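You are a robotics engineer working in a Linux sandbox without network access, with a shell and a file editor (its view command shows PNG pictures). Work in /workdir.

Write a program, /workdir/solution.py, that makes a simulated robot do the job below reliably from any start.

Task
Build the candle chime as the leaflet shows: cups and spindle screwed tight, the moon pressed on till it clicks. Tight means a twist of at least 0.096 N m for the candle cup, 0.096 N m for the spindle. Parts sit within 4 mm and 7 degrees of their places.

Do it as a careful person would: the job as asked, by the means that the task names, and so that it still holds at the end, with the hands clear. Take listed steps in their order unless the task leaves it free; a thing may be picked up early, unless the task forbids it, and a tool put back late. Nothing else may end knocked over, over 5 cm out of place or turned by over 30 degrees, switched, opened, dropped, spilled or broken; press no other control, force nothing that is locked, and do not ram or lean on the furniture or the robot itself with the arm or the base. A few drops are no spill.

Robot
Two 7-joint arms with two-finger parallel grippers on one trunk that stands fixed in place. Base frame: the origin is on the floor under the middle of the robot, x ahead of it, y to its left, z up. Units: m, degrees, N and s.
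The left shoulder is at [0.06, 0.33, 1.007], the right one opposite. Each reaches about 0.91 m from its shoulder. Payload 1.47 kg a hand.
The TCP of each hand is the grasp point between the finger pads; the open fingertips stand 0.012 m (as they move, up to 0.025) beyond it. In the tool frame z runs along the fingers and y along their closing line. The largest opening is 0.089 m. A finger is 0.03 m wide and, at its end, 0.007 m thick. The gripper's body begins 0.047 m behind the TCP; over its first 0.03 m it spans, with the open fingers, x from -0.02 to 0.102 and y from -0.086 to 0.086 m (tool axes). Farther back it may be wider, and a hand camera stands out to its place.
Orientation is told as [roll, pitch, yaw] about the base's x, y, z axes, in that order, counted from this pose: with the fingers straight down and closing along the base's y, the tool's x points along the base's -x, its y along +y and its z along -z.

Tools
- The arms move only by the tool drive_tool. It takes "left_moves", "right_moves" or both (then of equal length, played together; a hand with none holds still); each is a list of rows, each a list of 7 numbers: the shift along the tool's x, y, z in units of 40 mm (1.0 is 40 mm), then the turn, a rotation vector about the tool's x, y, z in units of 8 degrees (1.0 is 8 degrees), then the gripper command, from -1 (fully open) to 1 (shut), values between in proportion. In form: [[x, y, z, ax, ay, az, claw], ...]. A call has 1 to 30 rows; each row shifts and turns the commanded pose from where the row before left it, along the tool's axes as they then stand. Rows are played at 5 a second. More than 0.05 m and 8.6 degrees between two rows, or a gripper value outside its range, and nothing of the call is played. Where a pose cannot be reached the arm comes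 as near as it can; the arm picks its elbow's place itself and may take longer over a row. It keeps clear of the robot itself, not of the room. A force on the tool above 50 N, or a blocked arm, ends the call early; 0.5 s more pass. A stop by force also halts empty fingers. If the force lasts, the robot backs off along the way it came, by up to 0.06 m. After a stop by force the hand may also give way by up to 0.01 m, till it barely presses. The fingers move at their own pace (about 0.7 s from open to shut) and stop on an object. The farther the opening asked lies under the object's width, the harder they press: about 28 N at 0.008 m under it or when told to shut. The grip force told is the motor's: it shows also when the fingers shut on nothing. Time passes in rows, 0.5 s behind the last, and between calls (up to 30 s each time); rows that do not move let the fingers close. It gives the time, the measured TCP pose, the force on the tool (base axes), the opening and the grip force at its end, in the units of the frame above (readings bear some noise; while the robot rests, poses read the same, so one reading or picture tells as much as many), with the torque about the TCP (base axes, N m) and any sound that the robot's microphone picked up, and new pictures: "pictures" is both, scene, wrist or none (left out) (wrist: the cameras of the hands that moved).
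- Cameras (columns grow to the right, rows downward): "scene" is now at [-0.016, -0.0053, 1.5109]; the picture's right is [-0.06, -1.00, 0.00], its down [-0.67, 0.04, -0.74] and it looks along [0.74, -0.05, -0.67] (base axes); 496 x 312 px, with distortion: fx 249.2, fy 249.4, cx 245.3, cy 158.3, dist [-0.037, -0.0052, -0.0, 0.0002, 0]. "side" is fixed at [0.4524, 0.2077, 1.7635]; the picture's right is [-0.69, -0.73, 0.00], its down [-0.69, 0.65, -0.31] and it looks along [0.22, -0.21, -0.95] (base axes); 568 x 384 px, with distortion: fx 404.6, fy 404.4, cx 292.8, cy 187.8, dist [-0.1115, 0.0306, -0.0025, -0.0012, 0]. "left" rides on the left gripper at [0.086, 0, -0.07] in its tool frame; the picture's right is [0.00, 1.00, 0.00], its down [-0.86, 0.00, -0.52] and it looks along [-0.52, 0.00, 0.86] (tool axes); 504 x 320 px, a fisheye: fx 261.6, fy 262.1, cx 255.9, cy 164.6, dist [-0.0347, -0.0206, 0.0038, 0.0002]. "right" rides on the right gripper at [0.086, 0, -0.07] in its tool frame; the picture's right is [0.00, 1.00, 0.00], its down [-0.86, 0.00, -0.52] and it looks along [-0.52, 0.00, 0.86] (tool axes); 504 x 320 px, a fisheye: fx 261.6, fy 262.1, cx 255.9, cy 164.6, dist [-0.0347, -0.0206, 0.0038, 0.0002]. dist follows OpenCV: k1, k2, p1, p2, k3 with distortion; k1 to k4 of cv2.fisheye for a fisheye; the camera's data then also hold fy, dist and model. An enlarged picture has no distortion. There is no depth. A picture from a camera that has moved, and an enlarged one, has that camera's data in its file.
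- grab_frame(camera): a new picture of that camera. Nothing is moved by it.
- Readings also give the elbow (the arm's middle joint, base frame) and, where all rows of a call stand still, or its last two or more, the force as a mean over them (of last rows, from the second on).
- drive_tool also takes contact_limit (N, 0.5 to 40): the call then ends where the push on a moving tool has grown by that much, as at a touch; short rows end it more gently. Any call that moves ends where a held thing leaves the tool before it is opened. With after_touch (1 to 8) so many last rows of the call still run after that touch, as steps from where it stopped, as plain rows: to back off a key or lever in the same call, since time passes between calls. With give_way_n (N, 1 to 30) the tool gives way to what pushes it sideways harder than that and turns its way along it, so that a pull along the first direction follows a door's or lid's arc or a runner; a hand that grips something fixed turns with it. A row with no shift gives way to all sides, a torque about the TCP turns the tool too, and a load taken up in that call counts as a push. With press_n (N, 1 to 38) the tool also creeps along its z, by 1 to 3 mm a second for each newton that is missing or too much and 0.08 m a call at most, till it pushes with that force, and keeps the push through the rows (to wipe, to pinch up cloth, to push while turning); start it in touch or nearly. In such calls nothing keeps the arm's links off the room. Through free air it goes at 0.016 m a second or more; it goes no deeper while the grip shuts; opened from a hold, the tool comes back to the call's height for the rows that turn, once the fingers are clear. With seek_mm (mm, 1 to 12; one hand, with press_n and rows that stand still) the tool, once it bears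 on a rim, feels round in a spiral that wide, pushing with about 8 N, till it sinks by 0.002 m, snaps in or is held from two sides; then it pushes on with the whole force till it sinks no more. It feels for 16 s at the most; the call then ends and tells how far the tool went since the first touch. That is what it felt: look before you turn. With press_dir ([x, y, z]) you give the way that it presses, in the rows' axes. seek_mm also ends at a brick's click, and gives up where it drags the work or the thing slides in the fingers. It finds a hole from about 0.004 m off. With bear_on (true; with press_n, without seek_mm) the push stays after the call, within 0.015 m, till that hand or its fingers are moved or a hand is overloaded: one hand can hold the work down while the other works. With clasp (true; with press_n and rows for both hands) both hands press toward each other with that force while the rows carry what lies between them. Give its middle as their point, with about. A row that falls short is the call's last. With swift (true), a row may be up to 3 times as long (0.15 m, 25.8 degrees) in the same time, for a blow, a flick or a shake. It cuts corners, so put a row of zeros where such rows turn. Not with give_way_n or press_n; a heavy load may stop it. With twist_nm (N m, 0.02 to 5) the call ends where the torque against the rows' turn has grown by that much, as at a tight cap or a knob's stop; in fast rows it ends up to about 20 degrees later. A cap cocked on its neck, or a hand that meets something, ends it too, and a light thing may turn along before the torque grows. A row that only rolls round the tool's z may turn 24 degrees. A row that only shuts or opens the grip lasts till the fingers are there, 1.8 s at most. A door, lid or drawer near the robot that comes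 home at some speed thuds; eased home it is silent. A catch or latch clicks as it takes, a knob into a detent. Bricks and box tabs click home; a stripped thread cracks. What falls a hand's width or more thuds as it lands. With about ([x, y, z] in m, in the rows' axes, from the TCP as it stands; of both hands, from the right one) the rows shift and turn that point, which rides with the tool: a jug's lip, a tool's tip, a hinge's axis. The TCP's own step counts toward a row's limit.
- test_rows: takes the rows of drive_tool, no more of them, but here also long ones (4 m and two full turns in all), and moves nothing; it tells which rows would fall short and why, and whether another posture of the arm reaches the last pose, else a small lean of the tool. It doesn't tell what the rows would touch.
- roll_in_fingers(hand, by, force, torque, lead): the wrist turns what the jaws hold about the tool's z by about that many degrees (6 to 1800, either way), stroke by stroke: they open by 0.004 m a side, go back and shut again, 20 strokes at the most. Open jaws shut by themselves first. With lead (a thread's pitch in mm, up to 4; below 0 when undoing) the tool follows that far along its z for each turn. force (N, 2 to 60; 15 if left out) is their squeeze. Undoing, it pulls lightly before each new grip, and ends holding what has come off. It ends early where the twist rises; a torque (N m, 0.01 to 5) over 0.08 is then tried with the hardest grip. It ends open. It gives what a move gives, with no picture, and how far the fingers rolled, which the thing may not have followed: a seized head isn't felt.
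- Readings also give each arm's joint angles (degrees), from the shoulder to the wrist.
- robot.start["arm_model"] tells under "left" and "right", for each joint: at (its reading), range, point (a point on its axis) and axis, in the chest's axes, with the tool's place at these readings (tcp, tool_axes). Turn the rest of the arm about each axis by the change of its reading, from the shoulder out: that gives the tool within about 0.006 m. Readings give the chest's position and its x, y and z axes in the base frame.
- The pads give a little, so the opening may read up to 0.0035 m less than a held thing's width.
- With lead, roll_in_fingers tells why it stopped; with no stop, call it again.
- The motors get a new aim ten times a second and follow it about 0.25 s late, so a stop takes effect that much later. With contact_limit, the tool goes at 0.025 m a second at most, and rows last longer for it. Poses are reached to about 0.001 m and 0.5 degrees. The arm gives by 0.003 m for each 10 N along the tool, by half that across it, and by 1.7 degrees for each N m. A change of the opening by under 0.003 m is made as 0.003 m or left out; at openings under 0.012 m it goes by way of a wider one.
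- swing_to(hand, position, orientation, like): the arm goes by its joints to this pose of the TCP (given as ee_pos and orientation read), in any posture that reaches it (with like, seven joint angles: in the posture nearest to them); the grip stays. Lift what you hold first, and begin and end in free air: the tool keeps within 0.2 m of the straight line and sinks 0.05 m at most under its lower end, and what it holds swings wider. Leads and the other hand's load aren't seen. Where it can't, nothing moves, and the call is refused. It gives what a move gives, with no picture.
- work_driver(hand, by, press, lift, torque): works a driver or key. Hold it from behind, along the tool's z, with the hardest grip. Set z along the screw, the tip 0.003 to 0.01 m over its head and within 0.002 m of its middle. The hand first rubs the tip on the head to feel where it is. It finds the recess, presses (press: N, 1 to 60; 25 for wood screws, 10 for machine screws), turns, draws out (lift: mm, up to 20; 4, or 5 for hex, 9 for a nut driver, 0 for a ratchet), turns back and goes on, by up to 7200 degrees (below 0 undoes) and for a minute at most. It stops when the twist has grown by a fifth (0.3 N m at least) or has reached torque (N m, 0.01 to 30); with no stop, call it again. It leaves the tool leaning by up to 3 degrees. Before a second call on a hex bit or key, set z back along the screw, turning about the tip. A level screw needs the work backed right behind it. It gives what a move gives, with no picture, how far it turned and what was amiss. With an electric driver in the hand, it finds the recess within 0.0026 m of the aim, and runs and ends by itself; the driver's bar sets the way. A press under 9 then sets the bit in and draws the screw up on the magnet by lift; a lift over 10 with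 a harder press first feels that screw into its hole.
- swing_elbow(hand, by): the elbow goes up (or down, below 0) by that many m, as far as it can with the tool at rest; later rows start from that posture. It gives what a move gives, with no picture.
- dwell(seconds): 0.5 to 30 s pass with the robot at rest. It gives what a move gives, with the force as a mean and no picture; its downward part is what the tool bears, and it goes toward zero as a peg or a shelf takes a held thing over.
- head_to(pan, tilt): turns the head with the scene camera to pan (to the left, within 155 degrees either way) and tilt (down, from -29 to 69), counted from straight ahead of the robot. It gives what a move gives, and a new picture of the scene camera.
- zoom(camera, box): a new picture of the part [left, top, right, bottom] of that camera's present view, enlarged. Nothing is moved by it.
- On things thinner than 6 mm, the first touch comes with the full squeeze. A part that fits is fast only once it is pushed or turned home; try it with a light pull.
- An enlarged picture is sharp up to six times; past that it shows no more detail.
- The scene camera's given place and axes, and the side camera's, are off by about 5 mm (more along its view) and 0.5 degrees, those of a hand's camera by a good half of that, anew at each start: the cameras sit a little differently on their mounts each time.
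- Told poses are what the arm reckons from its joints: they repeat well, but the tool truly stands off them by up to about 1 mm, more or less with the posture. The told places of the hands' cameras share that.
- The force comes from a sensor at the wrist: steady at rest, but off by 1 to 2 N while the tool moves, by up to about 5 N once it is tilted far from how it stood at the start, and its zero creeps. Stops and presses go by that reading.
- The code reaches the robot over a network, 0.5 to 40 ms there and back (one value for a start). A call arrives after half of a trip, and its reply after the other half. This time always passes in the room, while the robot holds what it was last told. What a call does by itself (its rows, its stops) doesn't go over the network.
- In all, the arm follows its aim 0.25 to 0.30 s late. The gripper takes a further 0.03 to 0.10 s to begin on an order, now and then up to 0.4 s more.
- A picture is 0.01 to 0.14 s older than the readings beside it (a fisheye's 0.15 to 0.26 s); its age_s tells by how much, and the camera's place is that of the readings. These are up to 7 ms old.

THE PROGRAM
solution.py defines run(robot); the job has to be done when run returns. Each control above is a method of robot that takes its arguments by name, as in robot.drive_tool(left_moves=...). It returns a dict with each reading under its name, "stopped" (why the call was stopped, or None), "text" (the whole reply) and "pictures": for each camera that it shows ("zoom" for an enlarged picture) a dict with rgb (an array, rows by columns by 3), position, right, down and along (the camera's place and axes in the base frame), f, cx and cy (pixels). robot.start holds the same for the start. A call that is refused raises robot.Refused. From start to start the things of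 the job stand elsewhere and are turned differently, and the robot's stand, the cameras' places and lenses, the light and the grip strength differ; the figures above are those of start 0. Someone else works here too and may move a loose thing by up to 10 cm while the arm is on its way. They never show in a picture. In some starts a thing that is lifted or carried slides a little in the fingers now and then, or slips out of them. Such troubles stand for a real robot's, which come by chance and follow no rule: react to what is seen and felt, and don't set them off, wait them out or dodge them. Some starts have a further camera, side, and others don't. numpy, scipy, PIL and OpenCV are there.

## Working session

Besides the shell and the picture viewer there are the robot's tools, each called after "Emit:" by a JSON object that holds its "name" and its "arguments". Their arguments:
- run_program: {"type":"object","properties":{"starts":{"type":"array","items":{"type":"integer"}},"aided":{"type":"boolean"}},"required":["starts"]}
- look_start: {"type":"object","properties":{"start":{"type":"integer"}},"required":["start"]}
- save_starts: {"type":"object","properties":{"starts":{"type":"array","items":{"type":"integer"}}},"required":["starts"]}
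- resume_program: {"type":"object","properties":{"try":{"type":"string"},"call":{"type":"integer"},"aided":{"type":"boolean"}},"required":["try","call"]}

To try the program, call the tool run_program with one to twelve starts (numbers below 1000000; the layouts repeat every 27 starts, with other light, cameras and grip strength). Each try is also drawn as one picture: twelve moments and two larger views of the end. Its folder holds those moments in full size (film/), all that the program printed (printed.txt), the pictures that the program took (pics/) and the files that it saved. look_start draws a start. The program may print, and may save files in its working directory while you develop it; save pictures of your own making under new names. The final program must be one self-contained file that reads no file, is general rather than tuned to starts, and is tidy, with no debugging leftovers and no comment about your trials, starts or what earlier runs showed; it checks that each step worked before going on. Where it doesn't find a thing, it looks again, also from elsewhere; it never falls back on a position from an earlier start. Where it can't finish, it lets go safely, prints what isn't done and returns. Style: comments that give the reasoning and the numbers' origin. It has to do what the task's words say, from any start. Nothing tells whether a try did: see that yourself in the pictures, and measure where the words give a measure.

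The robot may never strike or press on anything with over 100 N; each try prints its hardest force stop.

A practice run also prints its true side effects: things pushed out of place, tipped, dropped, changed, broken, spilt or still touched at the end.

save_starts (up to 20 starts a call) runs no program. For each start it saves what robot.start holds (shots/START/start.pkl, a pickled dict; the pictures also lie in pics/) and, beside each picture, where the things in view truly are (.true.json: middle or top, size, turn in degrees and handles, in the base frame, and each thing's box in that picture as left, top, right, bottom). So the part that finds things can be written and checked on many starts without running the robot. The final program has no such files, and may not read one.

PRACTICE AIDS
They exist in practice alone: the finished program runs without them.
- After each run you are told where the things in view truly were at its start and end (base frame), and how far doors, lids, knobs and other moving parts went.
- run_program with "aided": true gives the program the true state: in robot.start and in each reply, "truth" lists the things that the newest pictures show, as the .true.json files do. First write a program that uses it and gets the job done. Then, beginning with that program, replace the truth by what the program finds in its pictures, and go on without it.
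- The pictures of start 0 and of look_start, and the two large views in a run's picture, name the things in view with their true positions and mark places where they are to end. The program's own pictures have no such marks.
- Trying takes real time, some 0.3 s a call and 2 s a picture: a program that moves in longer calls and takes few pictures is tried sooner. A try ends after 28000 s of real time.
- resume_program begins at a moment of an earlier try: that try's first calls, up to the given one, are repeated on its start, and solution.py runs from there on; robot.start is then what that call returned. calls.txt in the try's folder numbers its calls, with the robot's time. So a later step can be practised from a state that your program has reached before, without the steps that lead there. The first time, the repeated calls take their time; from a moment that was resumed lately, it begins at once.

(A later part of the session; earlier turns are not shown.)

```bash
cd /workdir; cat src/d_arm.py
```

```text
# ---------------------------------------------------------------------- arms

WIDEST = 89             # mm: the grippers' largest opening
ROW = (0.04, 8)         # drive_tool's units of shift and turn; also the longest row used here
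SETTLE = 3              # rows that stand still before a picture: the arm is 0.3 s late, the picture 0.26 s old
STAND_OFF = 55 * MM     # from here the hand's camera sees a part past the fingertips
UPPER_ARM, FOREARM, WRIST_OFFSET, HAND_LENGTH = 0.2977, 0.3512, 0.076, 0.247    # from robot.start["arm_model"]
SAG = 15 * MM           # of the elbow under its highest place; swing_elbow itself leaves up to 10
FOREARM_KINK = 12.75    # the forearm's own axis lies this far under the line from elbow to wrist
OPEN_FINGERS = Mesh(*[box(14.7, 3.9, -25.6, 11.8, (-0.5, y)) for y in (-48.5, 48.5)])   # in the tool's frame
CORNERS = grid((0, 1), (0, 1), (0, 1))
CUBE = Mesh(box(0.5, 0.5, 0, 1, (0.5, 0.5))).triangles / MM


def tool_axes(heading, lean):
    """The tool with its x (the camera's side) at this bearing and its fingers leaned that way from straight down."""
    return turn(x=180, y=-lean, z=heading)


def fingertip(opening):
    """How far the fingertips stand beyond the TCP (mm): they swing on links of 55 mm, from 12 when open to 25."""
    return np.sqrt(55 ** 2 - (opening / 2 - 8.8) ** 2) - 30


def hand_boxes(opening):
    """The hand as boxes (low and high corner, in the tool's frame) that count on both sides of y = 0.

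    The sizes come from the gripper's description and from pictures that one hand took of the other.
    """
    h, t = opening / 2, fingertip(opening)
    boxes = [(-15, h, t - 11, 15, h + 7.5, t), (-15, h, t - 43, 15, h + 14, t - 11),                    # finger
             (-14, h + 3, t - 72, 14, h + 22, t - 43), (-8, h + 20, t - 72, 8, h + 34, t - 50),         # its root
             (-8, 35, t - 83 - 0.44 * h, 8, 54 + 0.76 * h, t - 61),                                     # its links
             (-23, -54, -62, 34, 54, -47), (-29, -54, -90, 37, 54, -62), (-38, -54, -165, 40, 54, -90),  # body
             (-58, -20, -122, -30, 20, -81), (-48, -48, -300, 48, 48, -165),                            # plug, wrist
             (73, -15, -104, 115, 15, -62), (38, -6, -128, 80, 6, -95)]                                 # camera
    zero = 0 * vector(h)    # gives every corner the shape of a stack of openings
    return np.stack([np.stack([vector(*b[:3]) + zero, vector(*b[3:]) + zero], -2) for b in boxes], -3) * MM


def solids(bodies):
    """Every box of the bodies, mirror images too, as a pose that also stretches the unit cube to it."""
    stretched = []
    for T, boxes in bodies:
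        for low, high in boxes:
            for y in {low[1], -high[1]}:
                stretched.append(T @ pose((low[0], y, low[2]), np.diag(high - low)))
    return np.array(stretched)


def filling(bodies, step=12 * MM):
    """Points that fill the bodies."""
    return np.concatenate([apply(S, grid(*(np.linspace(0, 1, 2 + int(side / step)) for side in length(S[:3, :3].T))))
                           for S in solids(bodies)])


def gaps(T, boxes, points):
    """For each pose of a body, how far each point lies outside its boxes (below 0 inside), along the freest axis."""
    columns = np.c_[points, np.ones(len(points))].T.astype(np.float32)      # single precision, for speed
    x, y, z = np.moveaxis(inverse(T)[:, :3].astype(np.float32) @ columns, 1, 0)
    y, nearest = np.abs(y), np.inf
    middles, halves = (np.moveaxis(v, (-2, -1), (0, 1))[..., None].astype(np.float32)
                       for v in (boxes.mean(-2), np.ptp(boxes, axis=-2) / 2))
    for m, h in zip(middles, halves):
        outside = np.maximum(np.maximum(abs(x - m[0]) - h[0], abs(y - m[1]) - h[1]), abs(z - m[2]) - h[2])
        nearest = np.minimum(nearest, outside)
    return nearest


class Space:
    """What a hand must keep clear of: the ground, and balls that are smallest near the places of work."""

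    def __init__(self, ground, points, places):
        def cells(p):
            far = length(p[:, None] - np.array(places)).min(1)
            return np.select([far < 0.03, far < 0.07, far < 0.15], [2, 4, 8], 16) * MM

        self.ground = ground or (lambda p: np.full(p.shape[:-1], -1.0))
        # The ground itself needs no balls, except along its steps.
        points = points[points[:, 2] > self.ground(points[:, None] + around(0, 3 * MM)).min(1) + 0.5 * MM]
        self.points = thinned(points, cells(points))
        self.radii, self.tree = (0.6 * cells(self.points)).astype(np.float32), KDTree(self.points)

    def clearance(self, arm, T, opening, laden=True):
        """For each of a stack of tool poses, the least gap of hand, forearm and load to anything; exact up to 40 mm."""
        least, opening = np.full(len(T), np.inf), np.broadcast_to(opening, len(T))
        for i in range(0, len(T), 32):
            rows = slice(i, i + 32)
            for frames, boxes in arm.bodies(T[rows], opening[rows])[:2 + laden]:
                corners = boxes[..., CORNERS, (0, 1, 2)].reshape(boxes.shape[:-3] + (-1, 3))
                corners = apply(frames, np.concatenate([corners, corners * (1, -1, 1)], -2))
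                near = ((self.points > corners.min((0, 1)) - 0.05) & (self.points < corners.max((0, 1)) + 0.05)).all(1)
                least[rows] = np.min([least[rows], (corners[..., 2] - self.ground(corners)).min(1),
                                      (gaps(frames, boxes, self.points[near]) - self.radii[near]).min(1, initial=1)], 0)
        return least

    def room(self, points):
        """The gap from each point to the nearest ball."""
        distance, nearest = self.tree.query(points)
        return distance - self.radii[nearest]

    def blocked(self, eyes, target, near):
        """Per eye, the degrees by which a ball reaches into the cone of sight. Balls near the target don't count."""
        distance = length(self.points - target)
        rays, distance = unit(self.points - target)[distance > near], distance[distance > near]
        off = np.arccos(np.clip(unit(eyes - target) @ rays.T, -1, 1)) / DEG
        return ((12 - off) * (distance < length(eyes - target)[:, None])).max(1, initial=0)


class Arm:
    def __init__(self, robot, name):
        self.robot, self.name, self.reading = robot, name, robot.start
        self.shoulder = np.add(robot.start["arm_model"][name]["point"][1], robot.start["chest position"])
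        self.aim, self.opening = self.told, WIDEST      # what the arm was last told to do
        self.camera = Camera(robot, name, self.told)
        self.plan = None                                # set while the fingers are round a part
        self.trail = self.aim[None]                     # the corners of its last way through free air
        self.load = None                                # the carried thing; its first link is where the tool stands
        self.heard = ""                                 # the sounds during its moves

    def read(self, what):
        return np.array(self.reading[f"{self.name}_{what}"])

    @property
    def told(self):
        return move(*self.read("ee_pos")) @ turn(*self.read("orientation")) @ turn(y=180)

    @property
    def width(self):
        return self.read("width") / MM

    @property
    def holds(self):
        """Whether the fingers read the planned width, less what the pads give: up to 3.5 mm, little on thin things."""
        width = self.plan.grip.width
        return max(width - 4, width / 3) < self.width < width + 2

    @property
    def flipped(self):
        """Whether the upper arm or the wrist is bent backward; then the links are not where they are reckoned to be."""
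        upper_arm, wrist = self.read("joint angles")[[1, 5]]
        return upper_arm < -10 or wrist < 0

    @property
    def in_hand(self):
        """The load's pose in the tool's frame."""
        return inverse(self.load.links[0].pose) @ self.load.pose

    @property
    def home(self):
        """Over the table's near side, too high to hide anything on it from the head's camera."""
        return move(0.59, 1.2 * self.shoulder[1], self.shoulder[2] + 0.04) @ tool_axes(0, 0)

    def links(self, T):
        """Elbow, wrist, the forearm's axis and the wrist offset's direction, with the elbow up as the arm keeps it."""
        z = T[..., :3, 2]
        flange = T[..., :3, 3] - HAND_LENGTH * z
        axis = flange - self.shoulder
        for _ in range(4):
            offset = unit(axis - dot(axis, z)[..., None] * z)
            wrist = flange - WRIST_OFFSET * offset
            span, out = length(wrist - self.shoulder)[..., None], unit(wrist - self.shoulder)
            up = unit(UP - out * out[..., 2:])
            rise = np.arccos(np.clip((UPPER_ARM ** 2 + span ** 2 - FOREARM ** 2) / (2 * UPPER_ARM * span), -1, 1))
            elbow = self.shoulder + UPPER_ARM * (np.cos(rise) * out + np.sin(rise) * up)
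            fall = np.arcsin(np.clip(UPPER_ARM * np.sin(rise) / FOREARM, -1, 1)) + FOREARM_KINK * DEG
            axis = np.cos(fall) * out - np.sin(fall) * up
        return elbow, wrist, axis, offset

    def strain(self, T):
        """0 where the arm reaches the pose with ease, 1 at the edge of what it can follow, more beyond.

        The edges: the arm nearly stretched (0.649 m) or folded, the upper arm nearly upright or the wrist
        nearly straight (there joints spin wildly), and the two rolling joints near their stops at 175 degrees.
        """
        elbow, wrist, axis, offset = self.links(T)
        z, span = T[..., :3, 2], length(wrist - self.shoulder)
        forward = dot(elbow - self.shoulder, unit((wrist - self.shoulder) * (1, 1, 0)))
        bend = angle(axis, z)
        forearm_roll = angle_about(axis, np.cross(UP, wrist - self.shoulder), np.cross(axis, z))
        hand_roll = angle_about(z, offset, T[..., :3, 0])
        return np.max([0 * span, (span - 0.585) / 0.04, (0.3 - span) / 0.05, (0.06 - forward) / 0.05,
                       (40 - bend) / 18, (bend - 130) / 20,
                       (abs(forearm_roll) - 125) / 30, (abs(hand_roll) - 140) / 22], 0)

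    def bodies(self, T, opening):
        """Hand, forearm and load as pairs of pose and boxes. The forearm's radius is 45 mm, plus room for its sag."""
        elbow, wrist, *_ = self.links(T)
        along = unit(elbow - wrist)
        across = unit(np.cross(UP, along))
        bodies = [(T, hand_boxes(opening)),
                  (pose(wrist, np.stack([along, across, np.cross(along, across)], -1)),
                   np.array([[(-0.06, -0.06, -0.06), (FOREARM, 0.06, 0.06)]]))]
        if self.load:
            half = np.ptp(self.load.mesh.skin, axis=0) / 2
            bodies.append((T @ self.in_hand @ pose(self.load.mesh.middle), np.array([[-half, half]])))
        return bodies

    def play(self, poses=(), rest=0, **limits):
        """Drives through the poses, then stands still for some rows. Tells whether it got to the last one."""
        poses = np.array([self.aim, *poses])
        poses = np.concatenate([poses, np.repeat(poses[-1:], rest, 0)])
        poses[:, :3, 3] = poses[:, :3, 3].round(4)      # as the robot does after each row; else small steps get lost
        steps = inverse(poses[:-1]) @ poses[1:]
        claw = np.full(len(steps), 1 - 2 * self.opening / WIDEST)
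        rows = np.c_[steps[:, :3, 3] / ROW[0], rotvec(steps) / DEG / ROW[1], claw]
        for i in range(0, len(rows), 30):       # the most that a call takes
            self.reading = self.robot.drive_tool(**{f"{self.name}_moves": rows[i:i + 30].tolist()}, **limits)
            self.aim = poses[min(i + 30, len(rows))]
            self.heard += str(self.reading.get("heard") or "")
            distance, twist = apart(self.aim, self.told)
            short = self.reading["stopped"] or distance > 4 * MM or twist > 2   # four times the arm's usual miss
            if short:
                self.aim = self.told
            if self.load and not self.holds:
                kind, self.load = self.load.kind, None
                raise Trouble(f"the {kind.name} has left the fingers")
            if short:
                return False
        return True

    def slide(self, goal, step=ROW[0], rest=0, **limits):
        """A straight move; its speed is five steps a second."""
        return self.play(line(self.aim, goal, step), rest, **limits)

    def set_fingers(self, opening, then=(), **limits):
        """Moves the fingers and, once they are there, drives through the poses."""
        self.opening = float(opening)
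        return self.play([self.aim, *then], **limits)

    def reach(self, plan, thing):
        """From standing off, puts the open fingers round the thing."""
        self.plan, goal = plan, thing.pose @ plan.hold
        self.slide(goal @ move(z=-0.85 * STAND_OFF))
        # A touch in the last 3 mm, on the ground or on a shoulder of the part, still leaves a good grip.
        if not self.slide(goal, 4 * MM, contact_limit=5) and apart(self.told, goal)[0] > 3 * MM:
            raise Trouble(f"the fingers are stopped on their way to the {thing.kind.name}")

    def squeeze(self, then=(), **limits):
        """Shuts the fingers on the part; the full force comes 8 mm under its width."""
        self.set_fingers(max(0, self.plan.grip.width - 9), then, **limits)
        if not self.holds:
            raise Trouble(f"the fingers shut to {self.width:.0f} mm instead of {self.plan.grip.width:.0f}")

    def carry(self, kind):
        """Counts the part as riding with the tool. It can slip about the middle of where the pads bear."""
        pads = pose(apply(inverse(self.plan.hold), self.plan.centre[None])[0])
        self.load = Thing(kind, [Link(self.told), Link(pads), Link(inverse(self.plan.hold @ pads))])

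    def withdraw(self):
        """Opens the fingers and draws them back from the part."""
        opening, self.plan, self.load = self.plan.opening, None, None
        self.set_fingers(opening, line(self.aim, self.aim @ move(z=-STAND_OFF), 10 * MM), rest=SETTLE)

    def feel(self, point, after=()):
        """The force on the tool at rest, and its torque about the point, after driving through some poses."""
        self.play(after, rest=3)
        force = self.read("mean force")
        return force, self.read("torque") + np.cross(self.told[:3, 3] - point, force)

    def swing_home(self):
        """Goes home by the joints, into the posture that the strain is reckoned for. Needs free air on the way."""
        self.reading = self.robot.swing_to(hand=self.name, position=self.home[:3, 3].tolist(), orientation=[0, 0, 180],
                                           like=[-8, 20, 0, 85, 0, 75, -8])
        self.aim = self.told

    def leg(self, poses):
        """Through how many of the poses the arm gets before its elbow sags; at least two, so that it gets on.

        The arm follows its rows by the smallest steps of its joints, and that lets the elbow drift aside and down.
        """
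        model, chest = self.robot.start["arm_model"][self.name], self.robot.start["chest position"]
        points, axes = np.add(model["point"], chest), np.array(model["axis"])
        tool = pose(np.add(model["tcp"], chest), np.transpose(model["tool_axes"]))
        changes = (self.read("joint angles") - model["at"]) * DEG
        for count, goal in enumerate(poses):
            for j, change in enumerate(changes):
                T = pose(points[j], spin(unit(axes[j]) * change)) @ pose(-points[j])
                points[j:], axes[j:], tool = apply(T, points[j:]), axes[j:] @ T[:3, :3].T, T @ tool
            if count >= 2 and self.links(tool)[0][2] - points[3, 2] > SAG + 5 * MM:
                return count
            jacobian = np.c_[np.cross(axes, tool[:3, 3] - points), axes].T
            changes = np.linalg.pinv(jacobian) @ np.r_[goal[:3, 3] - tool[:3, 3], rotvec(goal @ inverse(tool))]
        return len(poses)

    def raise_elbow(self):
        """Brings a sagging elbow back up, where strain and clearance expect it."""
        rise = self.links(self.aim)[0][2] - self.read("elbow")[2]
        if rise > SAG:
            self.reading = self.robot.swing_elbow(hand=self.name, by=float(rise))
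            self.aim = self.told
            self.play(rest=SETTLE)

    def route(self, goal, space, count):
        """The corners of the quickest free way to the goal among so many random poses, by a lazily checked road map."""
        ends, opening = np.array([self.aim, goal]), self.width
        between = line(*ends, 0.005, 1)
        between = between[RANDOM.integers(len(between), size=count)]
        between[1::3, :3, :3] = tool_axes(*RANDOM.uniform((-130, 0), (130, 30), (count // 3, 2)).T)[:, :3, :3]
        between[2::3] = between[2::3] @ turn(*RANDOM.normal(0, 30, (3, count // 3)))
        between = pose(RANDOM.uniform((-0.2, -0.1, -0.02), (0.03, 0.1, 0.16), (count, 3))) @ between
        # The narrow places are at the ends, so more poses lie round them, turned much as they are.
        near = shift(RANDOM.normal((0, 0, -0.03, 0, 0, 0), leeway(45, 6), (count // 2, 6)))
        near = ends[np.arange(count // 2) % 2] @ near
        aside = [*grid((-0.07, 0, 0.07), (-0.07, 0, 0.07), (0.01,)), *(d * UP for d in (0.03, 0.08, 0.15))]
        nodes = np.concatenate([ends, self.trail, *(pose(step) @ ends for step in aside),
                                *(ends @ move(z=-d) for d in (0.04, 0.1)), between, near])
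        at_ends = space.clearance(self, ends, opening), np.maximum(self.strain(ends), 1)

        def penalty(poses):
            """A gap of 20 mm is wanted, since the arm cuts corners; near the ends, only as much as they leave."""
            distance, twist = apart(poses[:, None], ends)
            away = distance + twist * DEG * 0.05
            wanted = np.minimum((at_ends[0] + 0.15 * away).min(1), 20 * MM)
            gap = space.clearance(self, poses, opening)
            bearable = (at_ends[1] - 3 * away).max(1).clip(1) + 0.05
            fatal = (gap < np.minimum(wanted - MM, 3 * MM)) | (self.strain(poses) > bearable)
            # A load stays over the table and low, above all near the edge, so that a slip is a short fall onto the mat.
            (x, _, z), (end_x, _, end_z), near_side = poses[:, :3, 3].T, ends[:, :3, 3].T, self.home[0, 3]
            risk = np.maximum([min(*end_x, near_side) - x, (z - end_z.max()) / 4,
                               (np.minimum(z - end_z.min() - 0.06, 0.06) + near_side - x) / 4], 0).sum(0)
            return (np.maximum(wanted - gap, 0) / (6 * MM)) ** 2 + bool(self.load) * (risk / 0.02) ** 2 + 1e4 * fatal

        nodes = nodes[(penalty(nodes) < 1e4) | (np.arange(len(nodes)) < 2)]
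        distance, twist = apart(nodes[:, None], nodes)
        costs, checked = np.maximum(distance / ROW[0], twist / ROW[1]) + 2, set()      # in rows; two for each corner
        while True:
            totals, previous = dijkstra(costs, indices=1, return_predecessors=True)
            path = [0]
            while path[-1] != 1:
                path.append(previous[path[-1]])
            unchecked = [edge for edge in itertools.pairwise(path) if edge not in checked]
            if totals[0] >= 1e4:
                return None
            if not unchecked:
                return nodes[path[1:]]
            i, j = unchecked[0]
            poses = line(nodes[i], nodes[j], 0.012, 5)
            blocked = penalty(poses[::5]).max() >= 1e4      # a first glance spares most of the work
            costs[i, j] = costs[j, i] = costs[i, j] + (1e4 if blocked else penalty(poses).sum())
            checked |= {(i, j), (j, i)}
```

```bash
cd /workdir; cat src/e_world.py
```

```text
# --------------------------------------------------------------------- world

SEEN = 0.3      # the least share of a thing's outline on edges for it to count as there; a mirroring bell gives 0.4
CLEARLY_SEEN = 0.5      # a true fit gives 0.6 to 0.9, a part's pose that is some mm off 0.45 at most
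POSE_ERROR = leeway(0.5, 0.08)  # how far a tool stands off its told pose: up to 1 mm, by the robot's description


class World:
    """The robot, and all that it knows of the table."""

    def __init__(self, robot):
        self.robot, self.arms = robot, [Arm(robot, "left"), Arm(robot, "right")]
        self.head_stand = camera_pose(robot.start["pictures"]["scene"])
        self.head = Camera(robot, "scene", self.head_stand)
        self.base, self.tray, self.table = None, None, 0.0
        self.built, self.loose, self.stands, self.clutter = [], [], [], np.zeros((0, 3))
        self.surveyed, self.refuted = False, []

    def other(self, arm):
        return self.arms[arm is self.arms[0]]

    @property
    def things(self):
        return [thing for thing in (self.base, *self.built, *self.stands, *self.loose) if thing]

    def ground(self, points):
        """The height of table, mat or base plate under the points.

        The leaflet stands behind the tray and walls may stand beside it: there the ground counts as rising steeply.
        """
        height = np.full(points.shape[:-1], self.table)
        if self.tray:
            beyond = abs(apply(inverse(self.tray.pose), points)[..., :2]) - TRAY_HALF
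            height += MAT_HEIGHT * (beyond < 0).all(-1)
            behind = (beyond[..., 0] - 0.03) * (points[..., 0] > self.tray.pose[0, 3])
            beside = np.minimum(beyond[..., 1] - 0.2, abs(points[..., 1]) - 0.52)
            height += 7 * np.maximum(behind, 0) + 20 * np.maximum(beside, 0)
        if self.base:
            height += PLATE[1] * (length(points[..., :2] - self.base.pose[:2, 3]) < PLATE[0])
        return height

    def space(self, places, arm=None, without=(), extra=()):
        """The obstacles round the places; with an arm named, the other arm is one of them."""
        things = [thing for thing in (self.tray, *self.things) if thing and thing not in without]
        points = [self.clutter, *extra, *(thing.skin for thing in things)]
        if arm:
            other = self.other(arm)
            points.append(filling(other.bodies(other.aim, other.width)))
        return Space(self.ground, np.concatenate(points), places)

    def screens(self):
        """The hands' triangles."""
        boxes = solids([(arm.told, hand_boxes(arm.width)) for arm in self.arms])
        return apply(boxes[:, None], CUBE).reshape(-1, 3, 3)

    def shoot(self, arm, points, stand=None):
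        """A picture of the points from the arm's camera or, with no arm, from the head's."""
        if arm is None:
            return self.head.shoot(Link(self.head_stand), points, self.screens())
        return arm.camera.shoot(stand or Link(arm.told), points, self.screens())

    def travel(self, arm, goal, rest=SETTLE):
        """Takes the tool to the goal through free air. If the other arm bars the way, that goes home first."""
        other = self.other(arm)
        for count in (60, 120, 120, 240):
            if arm.flipped and self.drive(arm, arm.home, count, 0):
                arm.swing_home()
            distance, twist = apart(arm.told, goal)
            if distance < 1.5 * MM and twist < 1:
                return
            if self.drive(arm, goal, count, rest) and not arm.flipped:
                return
            note(self.robot, 'no way', arm.name, count, arm.reading['stopped'])
            if count > 60 and not other.plan and apart(other.aim, other.home)[0] > 0.01:
                self.drive(other, other.home, count, 0)
        raise Trouble(f"the {arm.name} hand finds no free way ({arm.reading['stopped']})")

    def drive(self, arm, goal, count, rest):
        """Searches a way among so many poses and follows it; tells whether the tool got to the goal."""
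        corners = arm.route(goal, self.space([arm.aim[:3, 3], goal[:3, 3]], arm), count)
        if corners is None:
            return False
        arm.trail = np.array([arm.aim, *corners])
        # A row that stands still at each corner lets the arm catch up.
        poses, arrived = [T for a, b in itertools.pairwise(arm.trail) for T in (*line(a, b, *ROW), b)][:-1], True
        while poses and arrived:
            count = arm.leg(poses)
            arrived, poses = arm.play(poses[:count], rest * (count == len(poses))), poses[count:]
            arm.raise_elbow()
        arm.aim = arm.told
        return arrived

    def viewpoint(self, arm, target, space, wish, near=0.03):
        """A free tool pose whose camera sees the target, as the wish (a cost of tool pose and eye) likes best."""
        def tool(rows):
            heading, lean, tilt, down, aside, distance = rows.T
            T = tool_axes(heading, lean) @ turn(x=tilt)
            eye = target - (T @ turn(x=aside, y=-down))[:, :3, 2] * distance[:, None]
            return pose(eye - T[:, :3, :3] @ arm.camera.pose[:3, 3]) @ T, eye

        def cost(rows, bar):
            T, eye = tool(rows)
            distance, twist = apart(T, arm.aim)
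            strain = arm.strain(T)
            total = wish(T, eye) + strain ** 2 + 100 * np.maximum(strain - 0.9, 0) + distance + twist / 200
            open_ = total < min(bar, 15)
            gap = space.clearance(arm, T[open_], arm.width)
            total[open_] += np.maximum(25 * MM - gap, 0) / MM + space.blocked(eye[open_], target, near) / 3
            return total + 100 * ~open_

        # The camera looks 31 degrees off the tool's z; from 12 to 40 the fingers are out of the way.
        rows, value = search(cost, (-180, -60, -60, 12, -25, 0.13), (180, 80, 60, 40, 25, 0.5))
        if value > 15:
            raise Trouble(f"the {arm.name} camera finds no view")
        return tool(rows[None])[0][0]

    def go_home(self, arm):
        self.travel(arm, arm.home, rest=0)

    def find_base(self):
        """Finds the base's round plate with the head camera, at whatever height its size tells."""
        for pan in (0, 25, -25):
            self.head_stand = camera_pose(self.robot.head_to(pan=pan, tilt=47)["pictures"]["scene"])
            spots = grid(np.arange(0.4, 1, 0.008), np.arange(-0.5, 0.5, 0.008), np.arange(0.6, 0.95, 0.03))
            view = self.shoot(None, spots[::97])
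            pieces = view.outline(BASE.mesh, pose(spots.mean(0)), None, 50)
            scores = [view.agreement(BASE.mesh, pieces, pose(some), 2).mean(1) for some in np.array_split(spots, 50)]
            base = Thing(BASE, [Link(pose(spots[np.concatenate(scores).argmax()]))])
            adjust([base], [view], {base.links[0]: leeway(50)})
            view = self.shoot(None, around(base.middle, 0.11))
            adjust([base], [view], {base.links[0]: leeway(50)}, width=8)
            scan_spin(base, [view], 45)
            if adjust([base], [view], {base.links[0]: leeway(20, (0, 0, 5))})[0][0] > 0.4:
                self.base, self.table = base, base.pose[2, 3] - MAT_HEIGHT
                base.links[0].accept()
                return
        raise Trouble("the chime's base is not to be seen")

    def calibrate_hand(self, arm):
        """Finds where the hand's camera truly sits from where it sees the open fingers, and gives views of the base."""
        base, views = self.base, []
        ahead = bearing(base.middle - arm.shoulder)
        for heading, lean in ((-100, 35), (0, 20), (100, 10)):
            axes = tool_axes(ahead + heading * np.sign(ahead), lean)

            def wish(T, eye):
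                return apart(T, axes)[1] / 10 + 20 * length(eye - base.middle)

            self.travel(arm, self.viewpoint(arm, base.middle, self.space([base.middle], arm), wish, near=0.2))
            views.append(self.shoot(arm, around(base.middle, 0.105)))
            if len(views) == 1:
                fingers = Thing(None, [Link(arm.told)], OPEN_FINGERS)
                tips = apply(arm.told, around(0, (0.02, 0.055, 0.015)))
                view = arm.camera.shoot(Link(arm.told), tips, np.zeros((0, 3, 3)))
                if locate(fingers, [view], leeway(10)) < 0.25:
                    raise Trouble(f"the {arm.name} camera does not see its fingers")
                arm.camera.mount.nominal = inverse(fingers.pose) @ arm.told @ arm.camera.mount.pose
                views[0].update()
                locate(base, views, leeway(30, (0, 0, 1)))
        self.go_home(arm)
        return views

    def calibrate(self):
        """Finds base and tray, and with them how the three cameras truly sit on their mounts."""
        self.find_base()
        base, seen_by_head = self.base, self.base.pose
        # Till the table has been looked at, all that is up to 0.15 m over it counts as taken.
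        self.clutter = base.middle + grid(np.arange(-0.2, 0.3, 0.02), np.arange(-0.5, 0.5, 0.02), [0.15])
        views = [view for arm in self.arms for view in self.calibrate_hand(arm)]
        # Only with the right mounts do views from a differently turned hand agree on the base.
        leeways = {base.links[0]: leeway(5, (0, 0, 2)), **{arm.camera.mount: leeway(0.5, 0.4) for arm in self.arms},
                   **{view.links[0]: POSE_ERROR for view in views}}
        if adjust([base], views, leeways, width=10)[0][0] < 0.4:
            raise Trouble("the cameras do not agree on the base")
        for link in leeways:
            link.accept()
        self.table = base.pose[2, 3] - MAT_HEIGHT
        self.head.mount.nominal = inverse(self.head_stand) @ base.pose @ inverse(seen_by_head) @ self.head_stand

    def overview(self):
        """Pictures of the tray and the table round it: three from the head, and two from above with each hand."""
        middle = (self.tray or self.base).pose[:3, 3]
        for arm in self.arms:
            self.go_home(arm)
        views = [self.shoot(None, around(middle + (-0.02, y, 0), (0.22, 0.1, 0))) for y in (0.26, 0, -0.26)]
        for arm in self.arms:
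            for y in (0.35, 0.12):
                # A little elsewhere each time, so that what was hidden once comes into view.
                y += RANDOM.uniform(-0.08, 0.04) * bool(self.tray)
                target = middle + (-0.01, np.sign(arm.shoulder[1]) * y, 0)

                # From this height and lean the table's depth just fits between the fingers and the picture's top.
                def wish(T, eye):
                    return 40 * length(eye - target - 0.48 * UP) + apart(T, tool_axes(0, 18))[1] / 8

                self.travel(arm, self.viewpoint(arm, target, self.space([target], arm), wish, near=0.2))
                views.append(self.shoot(arm, around(target, (0.21, 0.17, 0))))
            self.go_home(arm)
        return views

    def spots(self, step):
        """Places on the ground where a part may lie: the tray, and the table in front and beside."""
        x, y = TRAY_HALF
        spots = grid(np.arange(-x - 0.06, x + 0.02, step), np.arange(-y - 0.16, y + 0.16, step), [0])
        spots = apply(self.tray.pose, spots)
        spots[:, 2] = self.ground(spots)
        return spots

    def find_tray(self, views):
        """Finds the tray under the base; learns by it the head camera's mount and how each camera sees colours."""
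        by_hands = [view for view in views if self.head.mount not in view.links]
        tray = Thing(TRAY, [Link(pose(self.base.pose[:3, 3]))])
        if locate(tray, by_hands, leeway((120, 120, 0), (0, 0, 5)), [self.base]) < 0.4:
            raise Trouble("the tray is not to be seen")
        adjust([tray, self.base], views, {tray.links[0]: leeway((3, 3, 0), (0, 0, 0.5)), self.head.mount: leeway(10, 1),
                                          **{view.links[0]: POSE_ERROR for view in by_hands}}, width=8)
        self.tray = tray
        spots = self.spots(0.01)
        for camera in (self.head, *(arm.camera for arm in self.arms)):
            own = [view for view in views if camera.mount in view.links]
            for name, height in (("table", 0), ("mat", MAT_HEIGHT), ("brass", MAT_HEIGHT + PLATE[1])):
                points = spots[abs(spots[:, 2] - self.table - height) < MM]
                seen = [sample(view.chroma, view.pixels(points))[view.shows(view.pixels(points))] for view in own]
                camera.palette[name] = np.median(np.concatenate(seen), 0)
            # The kit's other colours are measured against its brass, so that a colour cast drops out.
            brass = camera.palette["brass"]
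            camera.palette.update(silver=brass - (0.19, 0.58), wood=brass - (0.02, 0.38), wax=brass - (-0.1, 1.11))

    def take_stock(self, views):
        """Finds all that is not built in. What is still seen where it was needs no search."""
        def there(thing):
            others = [other for other in self.things if other is not thing]
            return likeness(thing.kind, thing.pose[None], views, 2 * MM, others)[0] > LIKELY

        def explain(thing):
            for view in views:
                view.explain(thing.triangles)

        def found(thing, among):
            among.append(thing)
            explain(thing)

        spots, slotted, first = self.spots(0.004), [kind for kind, _ in SLOTS.values()], not self.stands
        self.stands = [stand for stand in self.stands if stand.kind is None or there(stand)]
        # A part stays on its own holder; the slots of the stands are looked at anew.
        self.loose = [thing for thing in self.loose if (thing.kind not in slotted if thing.sunk else there(thing))]
        for view in views:
            view.explain(view.screens_of([thing for thing in self.things if thing.kind not in SLOTS]))
        for kind, (held_kind, slots) in SLOTS.items():
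            stand = next((stand for stand in self.stands if stand.kind is kind), None)
            if stand is None:
                stand = seek(kind, views, spots[spots[:, 2] > self.table], self.things)
                if stand is None:
                    raise Trouble(f"the {kind.name} is not to be seen")
                self.stands.append(stand)
            for x in slots:
                thing = Thing(held_kind, [Link(stand.pose @ move(x * MM, 0, held_kind.raised * MM))])
                thing.sunk = held_kind.sunk
                if held_kind.period:
                    scan_spin(thing, views, held_kind.period / 2, [stand])
                # A star goes by its outline alone, since it mirrors the wood.
                share = adjust([thing], views, {thing.links[0]: slack(thing, 1)}, 2, self.things)[0][0]
                if share > 0.5 and (held_kind is STRIKER or there(thing)):
                    found(thing, self.loose)
            explain(stand)
        for kind, count in COUNTS.items():
            for _ in range(count - sum(thing.kind is kind for thing in self.things)):
                thing = seek(kind, views, spots, self.things, self.refuted, fallen=not first)
                if thing is None:
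                    break
                found(thing, self.loose)
                T = thing.pose
                raised = T[2, 3] - self.ground(T[None, :3, 3])[0]
                if kind.holder and angle(T[:3, 2], UP) < 20 and raised > (kind.raised - 4) * MM:
                    thing.sunk = kind.sunk
                    if not any(stand.mesh is kind.holder for stand in self.stands):
                        found(Thing(None, [Link(T)], kind.holder), self.stands)

        # What is left that is neither table nor mat, such as a cloth, counts as a heap 60 mm high.
        spots = self.spots(0.008) + 0.025 * UP
        pixels = [view.pixels(spots) for view in views]
        seen = sum(sample(view.free, p) for view, p in zip(views, pixels))
        odd = sum(sample(view.free * (1 - view.paint["table"] - view.paint["wood"] - view.paint["mat"]), p)
                  for view, p in zip(views, pixels))
        spots = spots[(odd > np.maximum(1.5, 0.7 * seen)) & (spots[:, 0] > self.tray.pose[0, 3] - TRAY_HALF[0])]
        self.clutter = np.concatenate([spots + height * UP for height in (-0.015, 0, 0.015, 0.03)])

    def follow_tray(self, views):
        """Tray and base stand loose too: each may have been pushed a little, or moved by 10 cm with all on it."""
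        base, tray, near = self.base, Thing(TRAY, [Link(self.tray.pose)]), leeway((4, 4, 0), (0, 0, 3))
        elsewhere = locate(tray, views, leeway((110, 110, 0), (0, 0, 5)), self.things)
        if elsewhere > locate(self.tray, views, near / 2, self.things) + 0.1:
            for thing in (base, *self.stands, *self.loose):
                thing.links[0].nominal = tray.pose @ inverse(self.tray.pose) @ thing.links[0].nominal
            self.tray = tray
        if locate(base, views, near, self.built) < SEEN:
            locate(base, views, leeway((110, 110, 0)))
            scan_spin(base, views, 45, self.built)
            if locate(base, views, near, self.built) < SEEN:
                raise Trouble("the base is not to be seen")

    def survey(self):
        """Looks over the whole table, unless nothing unforeseen has happened since the last time."""
        if self.surveyed:
            return
        views = self.overview()
        if self.tray is None:
            self.find_tray(views)
        self.follow_tray(views)
        self.take_stock(views)
        self.surveyed = True
```

```bash
cd /workdir; cat src/f_plan.py
```

```text
# ------------------------------------------------------------------ planning

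HOVER = 15 * MM         # over the top of a seat, while the part's place in the fingers is still unsure


@dataclass
class Plan:
    """How one arm holds a part along a path."""
    arm: Arm
    grip: Grip
    centre: np.ndarray      # of where the pads bear, in the part's frame
    hold: np.ndarray        # the tool's pose in the part's frame
    opening: float          # mm, to reach round the part and to let go of it
    path: np.ndarray        # the part's poses, from where it is taken to where it is let go
    cost: float

    @property
    def tools(self):
        """The tool's poses along the path, and stood off from both its ends."""
        tools = self.path @ self.hold
        return np.concatenate([tools, tools[[0, -1]] @ move(z=-STAND_OFF)])


def shortfall(value, least, wanted, weight=1):
    """A cost: 0 from the wanted value up, the weight at the least, and steep and forbidding below that."""
    short = np.maximum(wanted - value, 0) / (wanted - least)
    return np.where(short > 1, FORBIDDEN * np.minimum(short, 8), weight * short ** 2)


def plan_hold(arm, kind, grip, leans, path_of, space, rival=None):
    """The best way for the arm to hold the part by this grip, leaned within a range, along one of the paths.

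    path_of(rows of three numbers from 0 to 1) gives stacks of the part's poses and a cost for each.
    The rival, a Space in the part's frame, is the other hand while that holds the part too.
    """
    points, tip = grip.points(kind.mesh), fingertip(grip.width) * MM
    skin = thinned(kind.mesh.skin, kind.mesh.radius / 20 + MM)
    backs = move(z=-STAND_OFF * np.array([0.25, 0.6, 1]))

    def decode(rows):
        heading, lean, x, z, pad_x, pad_z, margin = rows.T[:7]
        heading = 180 * (abs(heading) > 90) if grip.flat else heading
        hold = move(x, 0, z) @ tool_axes(heading, lean) @ move(-pad_x, 0, -pad_z)
        # The pads are 30 by 37 mm, less 1.5 mm for errors. The length that they bear on steadies the part.
        x, _, z = np.moveaxis(apply(inverse(hold), points), -1, 0)
        bears = np.clip(np.min([15 * MM - abs(x), tip - z, z - tip + 37 * MM], 0) / (1.5 * MM) - 0.5, 0, 1) + 1e-9
        centre = bears @ points / bears.sum(1, keepdims=True)
        steady = np.sqrt(12 * dot(bears, length(points - centre[:, None]) ** 2) / (bears.sum(1) + 0.5))
        return centre, steady, hold, grip.width + 2 * margin, *path_of(rows[:, 7:])

    def cost(rows, bar):
        centre, steady, hold, opening, path, total = decode(rows)
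        whole = length(np.ptp(points, axis=0))
        total = total + shortfall(steady, min(5 * MM, 0.35 * whole), min(22 * MM, 0.9 * whole), 2)
        # Friction alone bears the weight's torque about the closing line.
        tools = path @ hold[:, None]
        overhang = (path[:, 0, :3, :3] @ (kind.mesh.middle * UP - centre)[..., None])[..., 0]
        total += (dot(np.cross(UP, tools[:, 0, :3, 1]), overhang) / 0.02) ** 2
        # Also wanted: 7 mm between each open finger and the part, little lean, and an easy posture.
        total += shortfall(rows[:, 6], 2, 7, 0.7) + 0.3 * (wrap(rows[:, 1], 180) / 60) ** 2
        total += 0.3 * (apart(tools, arm.home)[1] / 120).mean(1) ** 2
        ends = tools[:, [0, -1]]
        tools = np.concatenate([tools, (ends[:, :, None] @ backs).reshape(len(rows), -1, 4, 4)], 1)
        total += shortfall(-arm.strain(tools).max(1), -0.9, 0, 2)

        def fits(i):
            """The part must not stand out of the gripped width near the pads."""
            return shortfall(gaps(hold[i], hand_boxes(grip.width + 5), skin).min(1), 1.2 * MM, 2.3 * MM)

        def passes(back, i):
            return shortfall(gaps(hold[i] @ back, hand_boxes(opening[i]), skin).min(1), MM, 2 * MM, 0.3)

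        def clears_rival(back, width, i):
            gap = gaps(hold[i] @ back, hand_boxes(width[i]), rival.points) - rival.radii
            return shortfall(gap.min(1), MM, 6 * MM)

        def clears(poses, width, wanted, i):
            return shortfall(space.clearance(arm, poses[i], width[i]), MM, wanted, 0.5)

        # The dearer checks come last, and only for the rows that may still win.
        shut = np.full(len(rows), grip.width)
        meetings = ((np.eye(4), shut), (np.eye(4), opening), (backs[1], opening)) if rival else ()
        checks = [fits, *(partial(clears_rival, *each) for each in meetings),
                  *(partial(passes, back) for back in backs),
                  *(partial(clears, poses, shut, 5 * MM) for poses in ends.swapaxes(0, 1)),
                  *(partial(clears, poses, opening, 6 * MM) for poses in tools.swapaxes(0, 1))]
        for check in checks:
            i = total < min(bar, np.sort(total)[:100][-1] + FORBIDDEN)
            total[i] += check(i) if i.any() else 0
            total[~i] += FORBIDDEN
        return total

    (x_low, _, z_low), (x_high, _, z_high) = points.min(0), points.max(0)
    rows, value = search(cost, (-180, leans[0], x_low, z_low, -14 * MM, tip - 30 * MM, 2.5, 0, 0, 0),
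                         (180, leans[1], x_high, z_high, 14 * MM, tip, 8, 1, 1, 1), first=2000, batch=200, rounds=12)
    centre, _, hold, opening, path, _ = decode(rows[None])
    return Plan(arm, grip, centre[0], hold[0], max(opening[0], 13), path[0], value)


def best_plan(arms, thing, grips, path_of, space, rival=None):
    """The best plan of any arm, grip and lean, likeliest first; None if none is allowed."""
    best, arms = None, sorted(arms, key=lambda arm: length(thing.middle - arm.shoulder))
    # Leans count from the part's own top, so one that lies upside down is reached half a turn further round.
    start = path_of(np.zeros((1, 3)))[0][0, 0]
    ranges = np.array(((-10, 40), (40, 95), (-75, -10))) + 180 * (start[2, 2] < -0.5)
    for leans, grip, arm in itertools.product(ranges, grips, arms):
        plan = plan_hold(arm, thing.kind, grip, leans, path_of, space, rival)
        if plan.cost < (best.cost if best else FORBIDDEN):
            best = plan
        if best and best.cost < 1.5:
            break
    return best


def lifting(thing):
    """The path that lifts the thing out of where it is."""
    start = thing.pose
    path = pose(np.outer((0, 0.5, 1), start[:3, 2] if thing.sunk else UP) * (thing.sunk * MM + HOVER)) @ start
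    return lambda u: (np.repeat(path[None], len(u), 0), np.zeros(len(u)))


def lowering(seat):
    """Paths that lower a part into the seat, turned in any way that looks the same."""
    kind, period = seat.kind, seat.kind.period

    def path_of(u):
        spins = 360 * u[:, 0] - 180
        if 0 < period < 360:
            spins = period * np.floor(spins / period)
        # A part that has no such way may go on turned all the same, at the price of turning it right later.
        price = np.minimum(abs(spins) / 5, 1 + abs(spins) / 180) * (period == 360)
        # Where the hand can't follow it all the way, a part may be let go a little early; it then slides home.
        early = u[:, 1] * min(0.3 * kind.depth, 6) * (not kind.short)
        heights = vector(kind.depth + HOVER / MM, (kind.depth + kind.short) / 2 + early, kind.short + early)
        return seat.home @ turn(z=spins[:, None]) @ move(z=heights * MM), price + early / 4
    return path_of


def carrying(thing, seat):
    """Paths that lift the thing and lower it into the seat."""
    def path_of(u):
        (up, _), (down, cost) = lifting(thing)(u), lowering(seat)(u)
        return np.concatenate([up, down], 1), cost
    return path_of


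def twisting(thing, degrees):
    """Paths that turn the thing about its axis: by the degrees, or by as much of them as the arm can in one stroke."""
    def path_of(u):
        sweep = np.sign(degrees) * np.minimum(abs(degrees), 30 + 130 * u[:, 0])
        return thing.pose @ turn(z=np.outer(sweep, np.linspace(0, 1, 7))), 4 - 4 * abs(sweep) / min(abs(degrees), 160)
    return path_of


def ease(arm, tools, opening, space, wanted):
    """What it costs the arm to be at each tool pose, and stood off from it, with the wanted gap to everything."""
    total = 0.3 * (apart(tools, arm.home)[1] / 120) ** 2
    for T in (tools, tools @ move(z=-STAND_OFF)):
        total += shortfall(-arm.strain(T), -0.9, 0, 2)
        i = total < 3 * FORBIDDEN
        total[i] += shortfall(space.clearance(arm, T[i], opening, laden=False), wanted / 4, wanted)
    return total


def rival_of(plan):
    """The hand of a plan, shut, open and on its way back, in the part's frame."""
    hands = [(plan.hold @ move(z=-back), hand_boxes(width))
             for back, width in ((0, plan.grip.width), (0, plan.opening), (0.02, plan.opening))]
    return Space(None, filling(hands, 3 * MM), [plan.centre])


def meeting(plans, kind, middle, space):
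    """Where in the air, over the table near its middle, two hands can both hold the part; None if nowhere."""
    def part(rows):
        return pose(rows[:, :3]) @ turn(*rows[:, 3:].T) @ pose(-kind.mesh.middle)

    def cost(rows, _):
        # Low, so that a slip is no long fall; and each arm on its own side, so that the forearms don't cross.
        total = 3 * (rows[:, 2] - middle[2]) + shortfall(space.room(rows[:, :3]) - kind.mesh.radius, 0.01, 0.04)
        spread = sum(np.sign(plan.arm.shoulder[1]) * plan.arm.links(part(rows) @ plan.hold)[1][:, 1] for plan in plans)
        total += shortfall(spread, 0.2, 0.4)
        return total + sum(ease(plan.arm, part(rows) @ plan.hold, plan.opening, space, 0.03) for plan in plans)

    rows, value = search(cost, np.r_[middle + (-0.13, -0.3, 0.08), -180, -90, -180],
                         np.r_[middle + (0.05, 0.3, 0.35), 180, 90, 180], first=5000, rounds=14)
    return part(rows[None])[0] if value < FORBIDDEN else None


def plan_nudge(arm, thing, space):
    """The straight push with shut fingertips that gives the thing the most room: cost, first and last tool pose."""
    skin, tip = thing.skin[::len(thing.mesh.skin) // 40], fingertip(0) * MM
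    floor = space.ground(thing.middle[None])[0]
    corners = vector(*grid((-15, 15), (-7.5, 7.5)).T) * MM

    def decode(rows):
        way, back, far, heading, lean, tilt = rows.T
        ahead, axes = turn(z=way)[:, :3, 0], tool_axes(heading, lean) @ turn(x=tilt)
        tips = thing.middle - ahead * back[:, None]
        tips[:, 2] = floor + HOVER / 2 - apply(axes, corners)[..., 2].min(1)
        return pose(tips) @ axes @ move(z=-tip), ahead, far[:, None] * ahead

    def cost(rows, _):
        start, ahead, push = decode(rows)
        gap = gaps(move(z=-HOVER / 2) @ start, hand_boxes(0), skin).min(1)
        moved = push - ahead * gap[:, None]
        # What counts is room over the thing, where the hand's body will be; and to push with the fingers' broad side.
        goal = thing.middle + moved
        total = shortfall(gap, 2 * MM, 5 * MM) + shortfall(space.room(goal + 0.06 * UP), 0.02, 0.12, 6)
        total += 2 * arm.strain(pose(goal) @ tool_axes(0, 0)) + dot(start[:, :3, 0], ahead) ** 2
        shares = np.linspace(0, 1, 5)
        total += np.max([ease(arm, pose(share * push) @ start, 0, space, 6 * MM) for share in shares], 0)
        room = np.min([space.room(skin + share * moved[:, None]).min(1) for share in shares], 0)
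        total += FORBIDDEN * (room < min(space.room(skin).min() - MM, 5 * MM))
        # It must end well on the ground that it lies on, and no nearer the table's edge, whose place is not known.
        uneven = (abs(space.ground(goal[:, None] + around(0, thing.mesh.radius)) - floor) > MM).any(1)
        return total + FORBIDDEN * (uneven | (goal[:, 0] < min(thing.middle[0], arm.home[0, 3])))

    rows, value = search(cost, (-180, 0.01, 0.03, -180, -20, -30), (180, 0.02 + thing.mesh.radius, 0.1, 180, 45, 30),
                         first=3000, rounds=12)
    start, _, push = decode(rows[None])
    return value, start[0], pose(push[0]) @ start[0]
```

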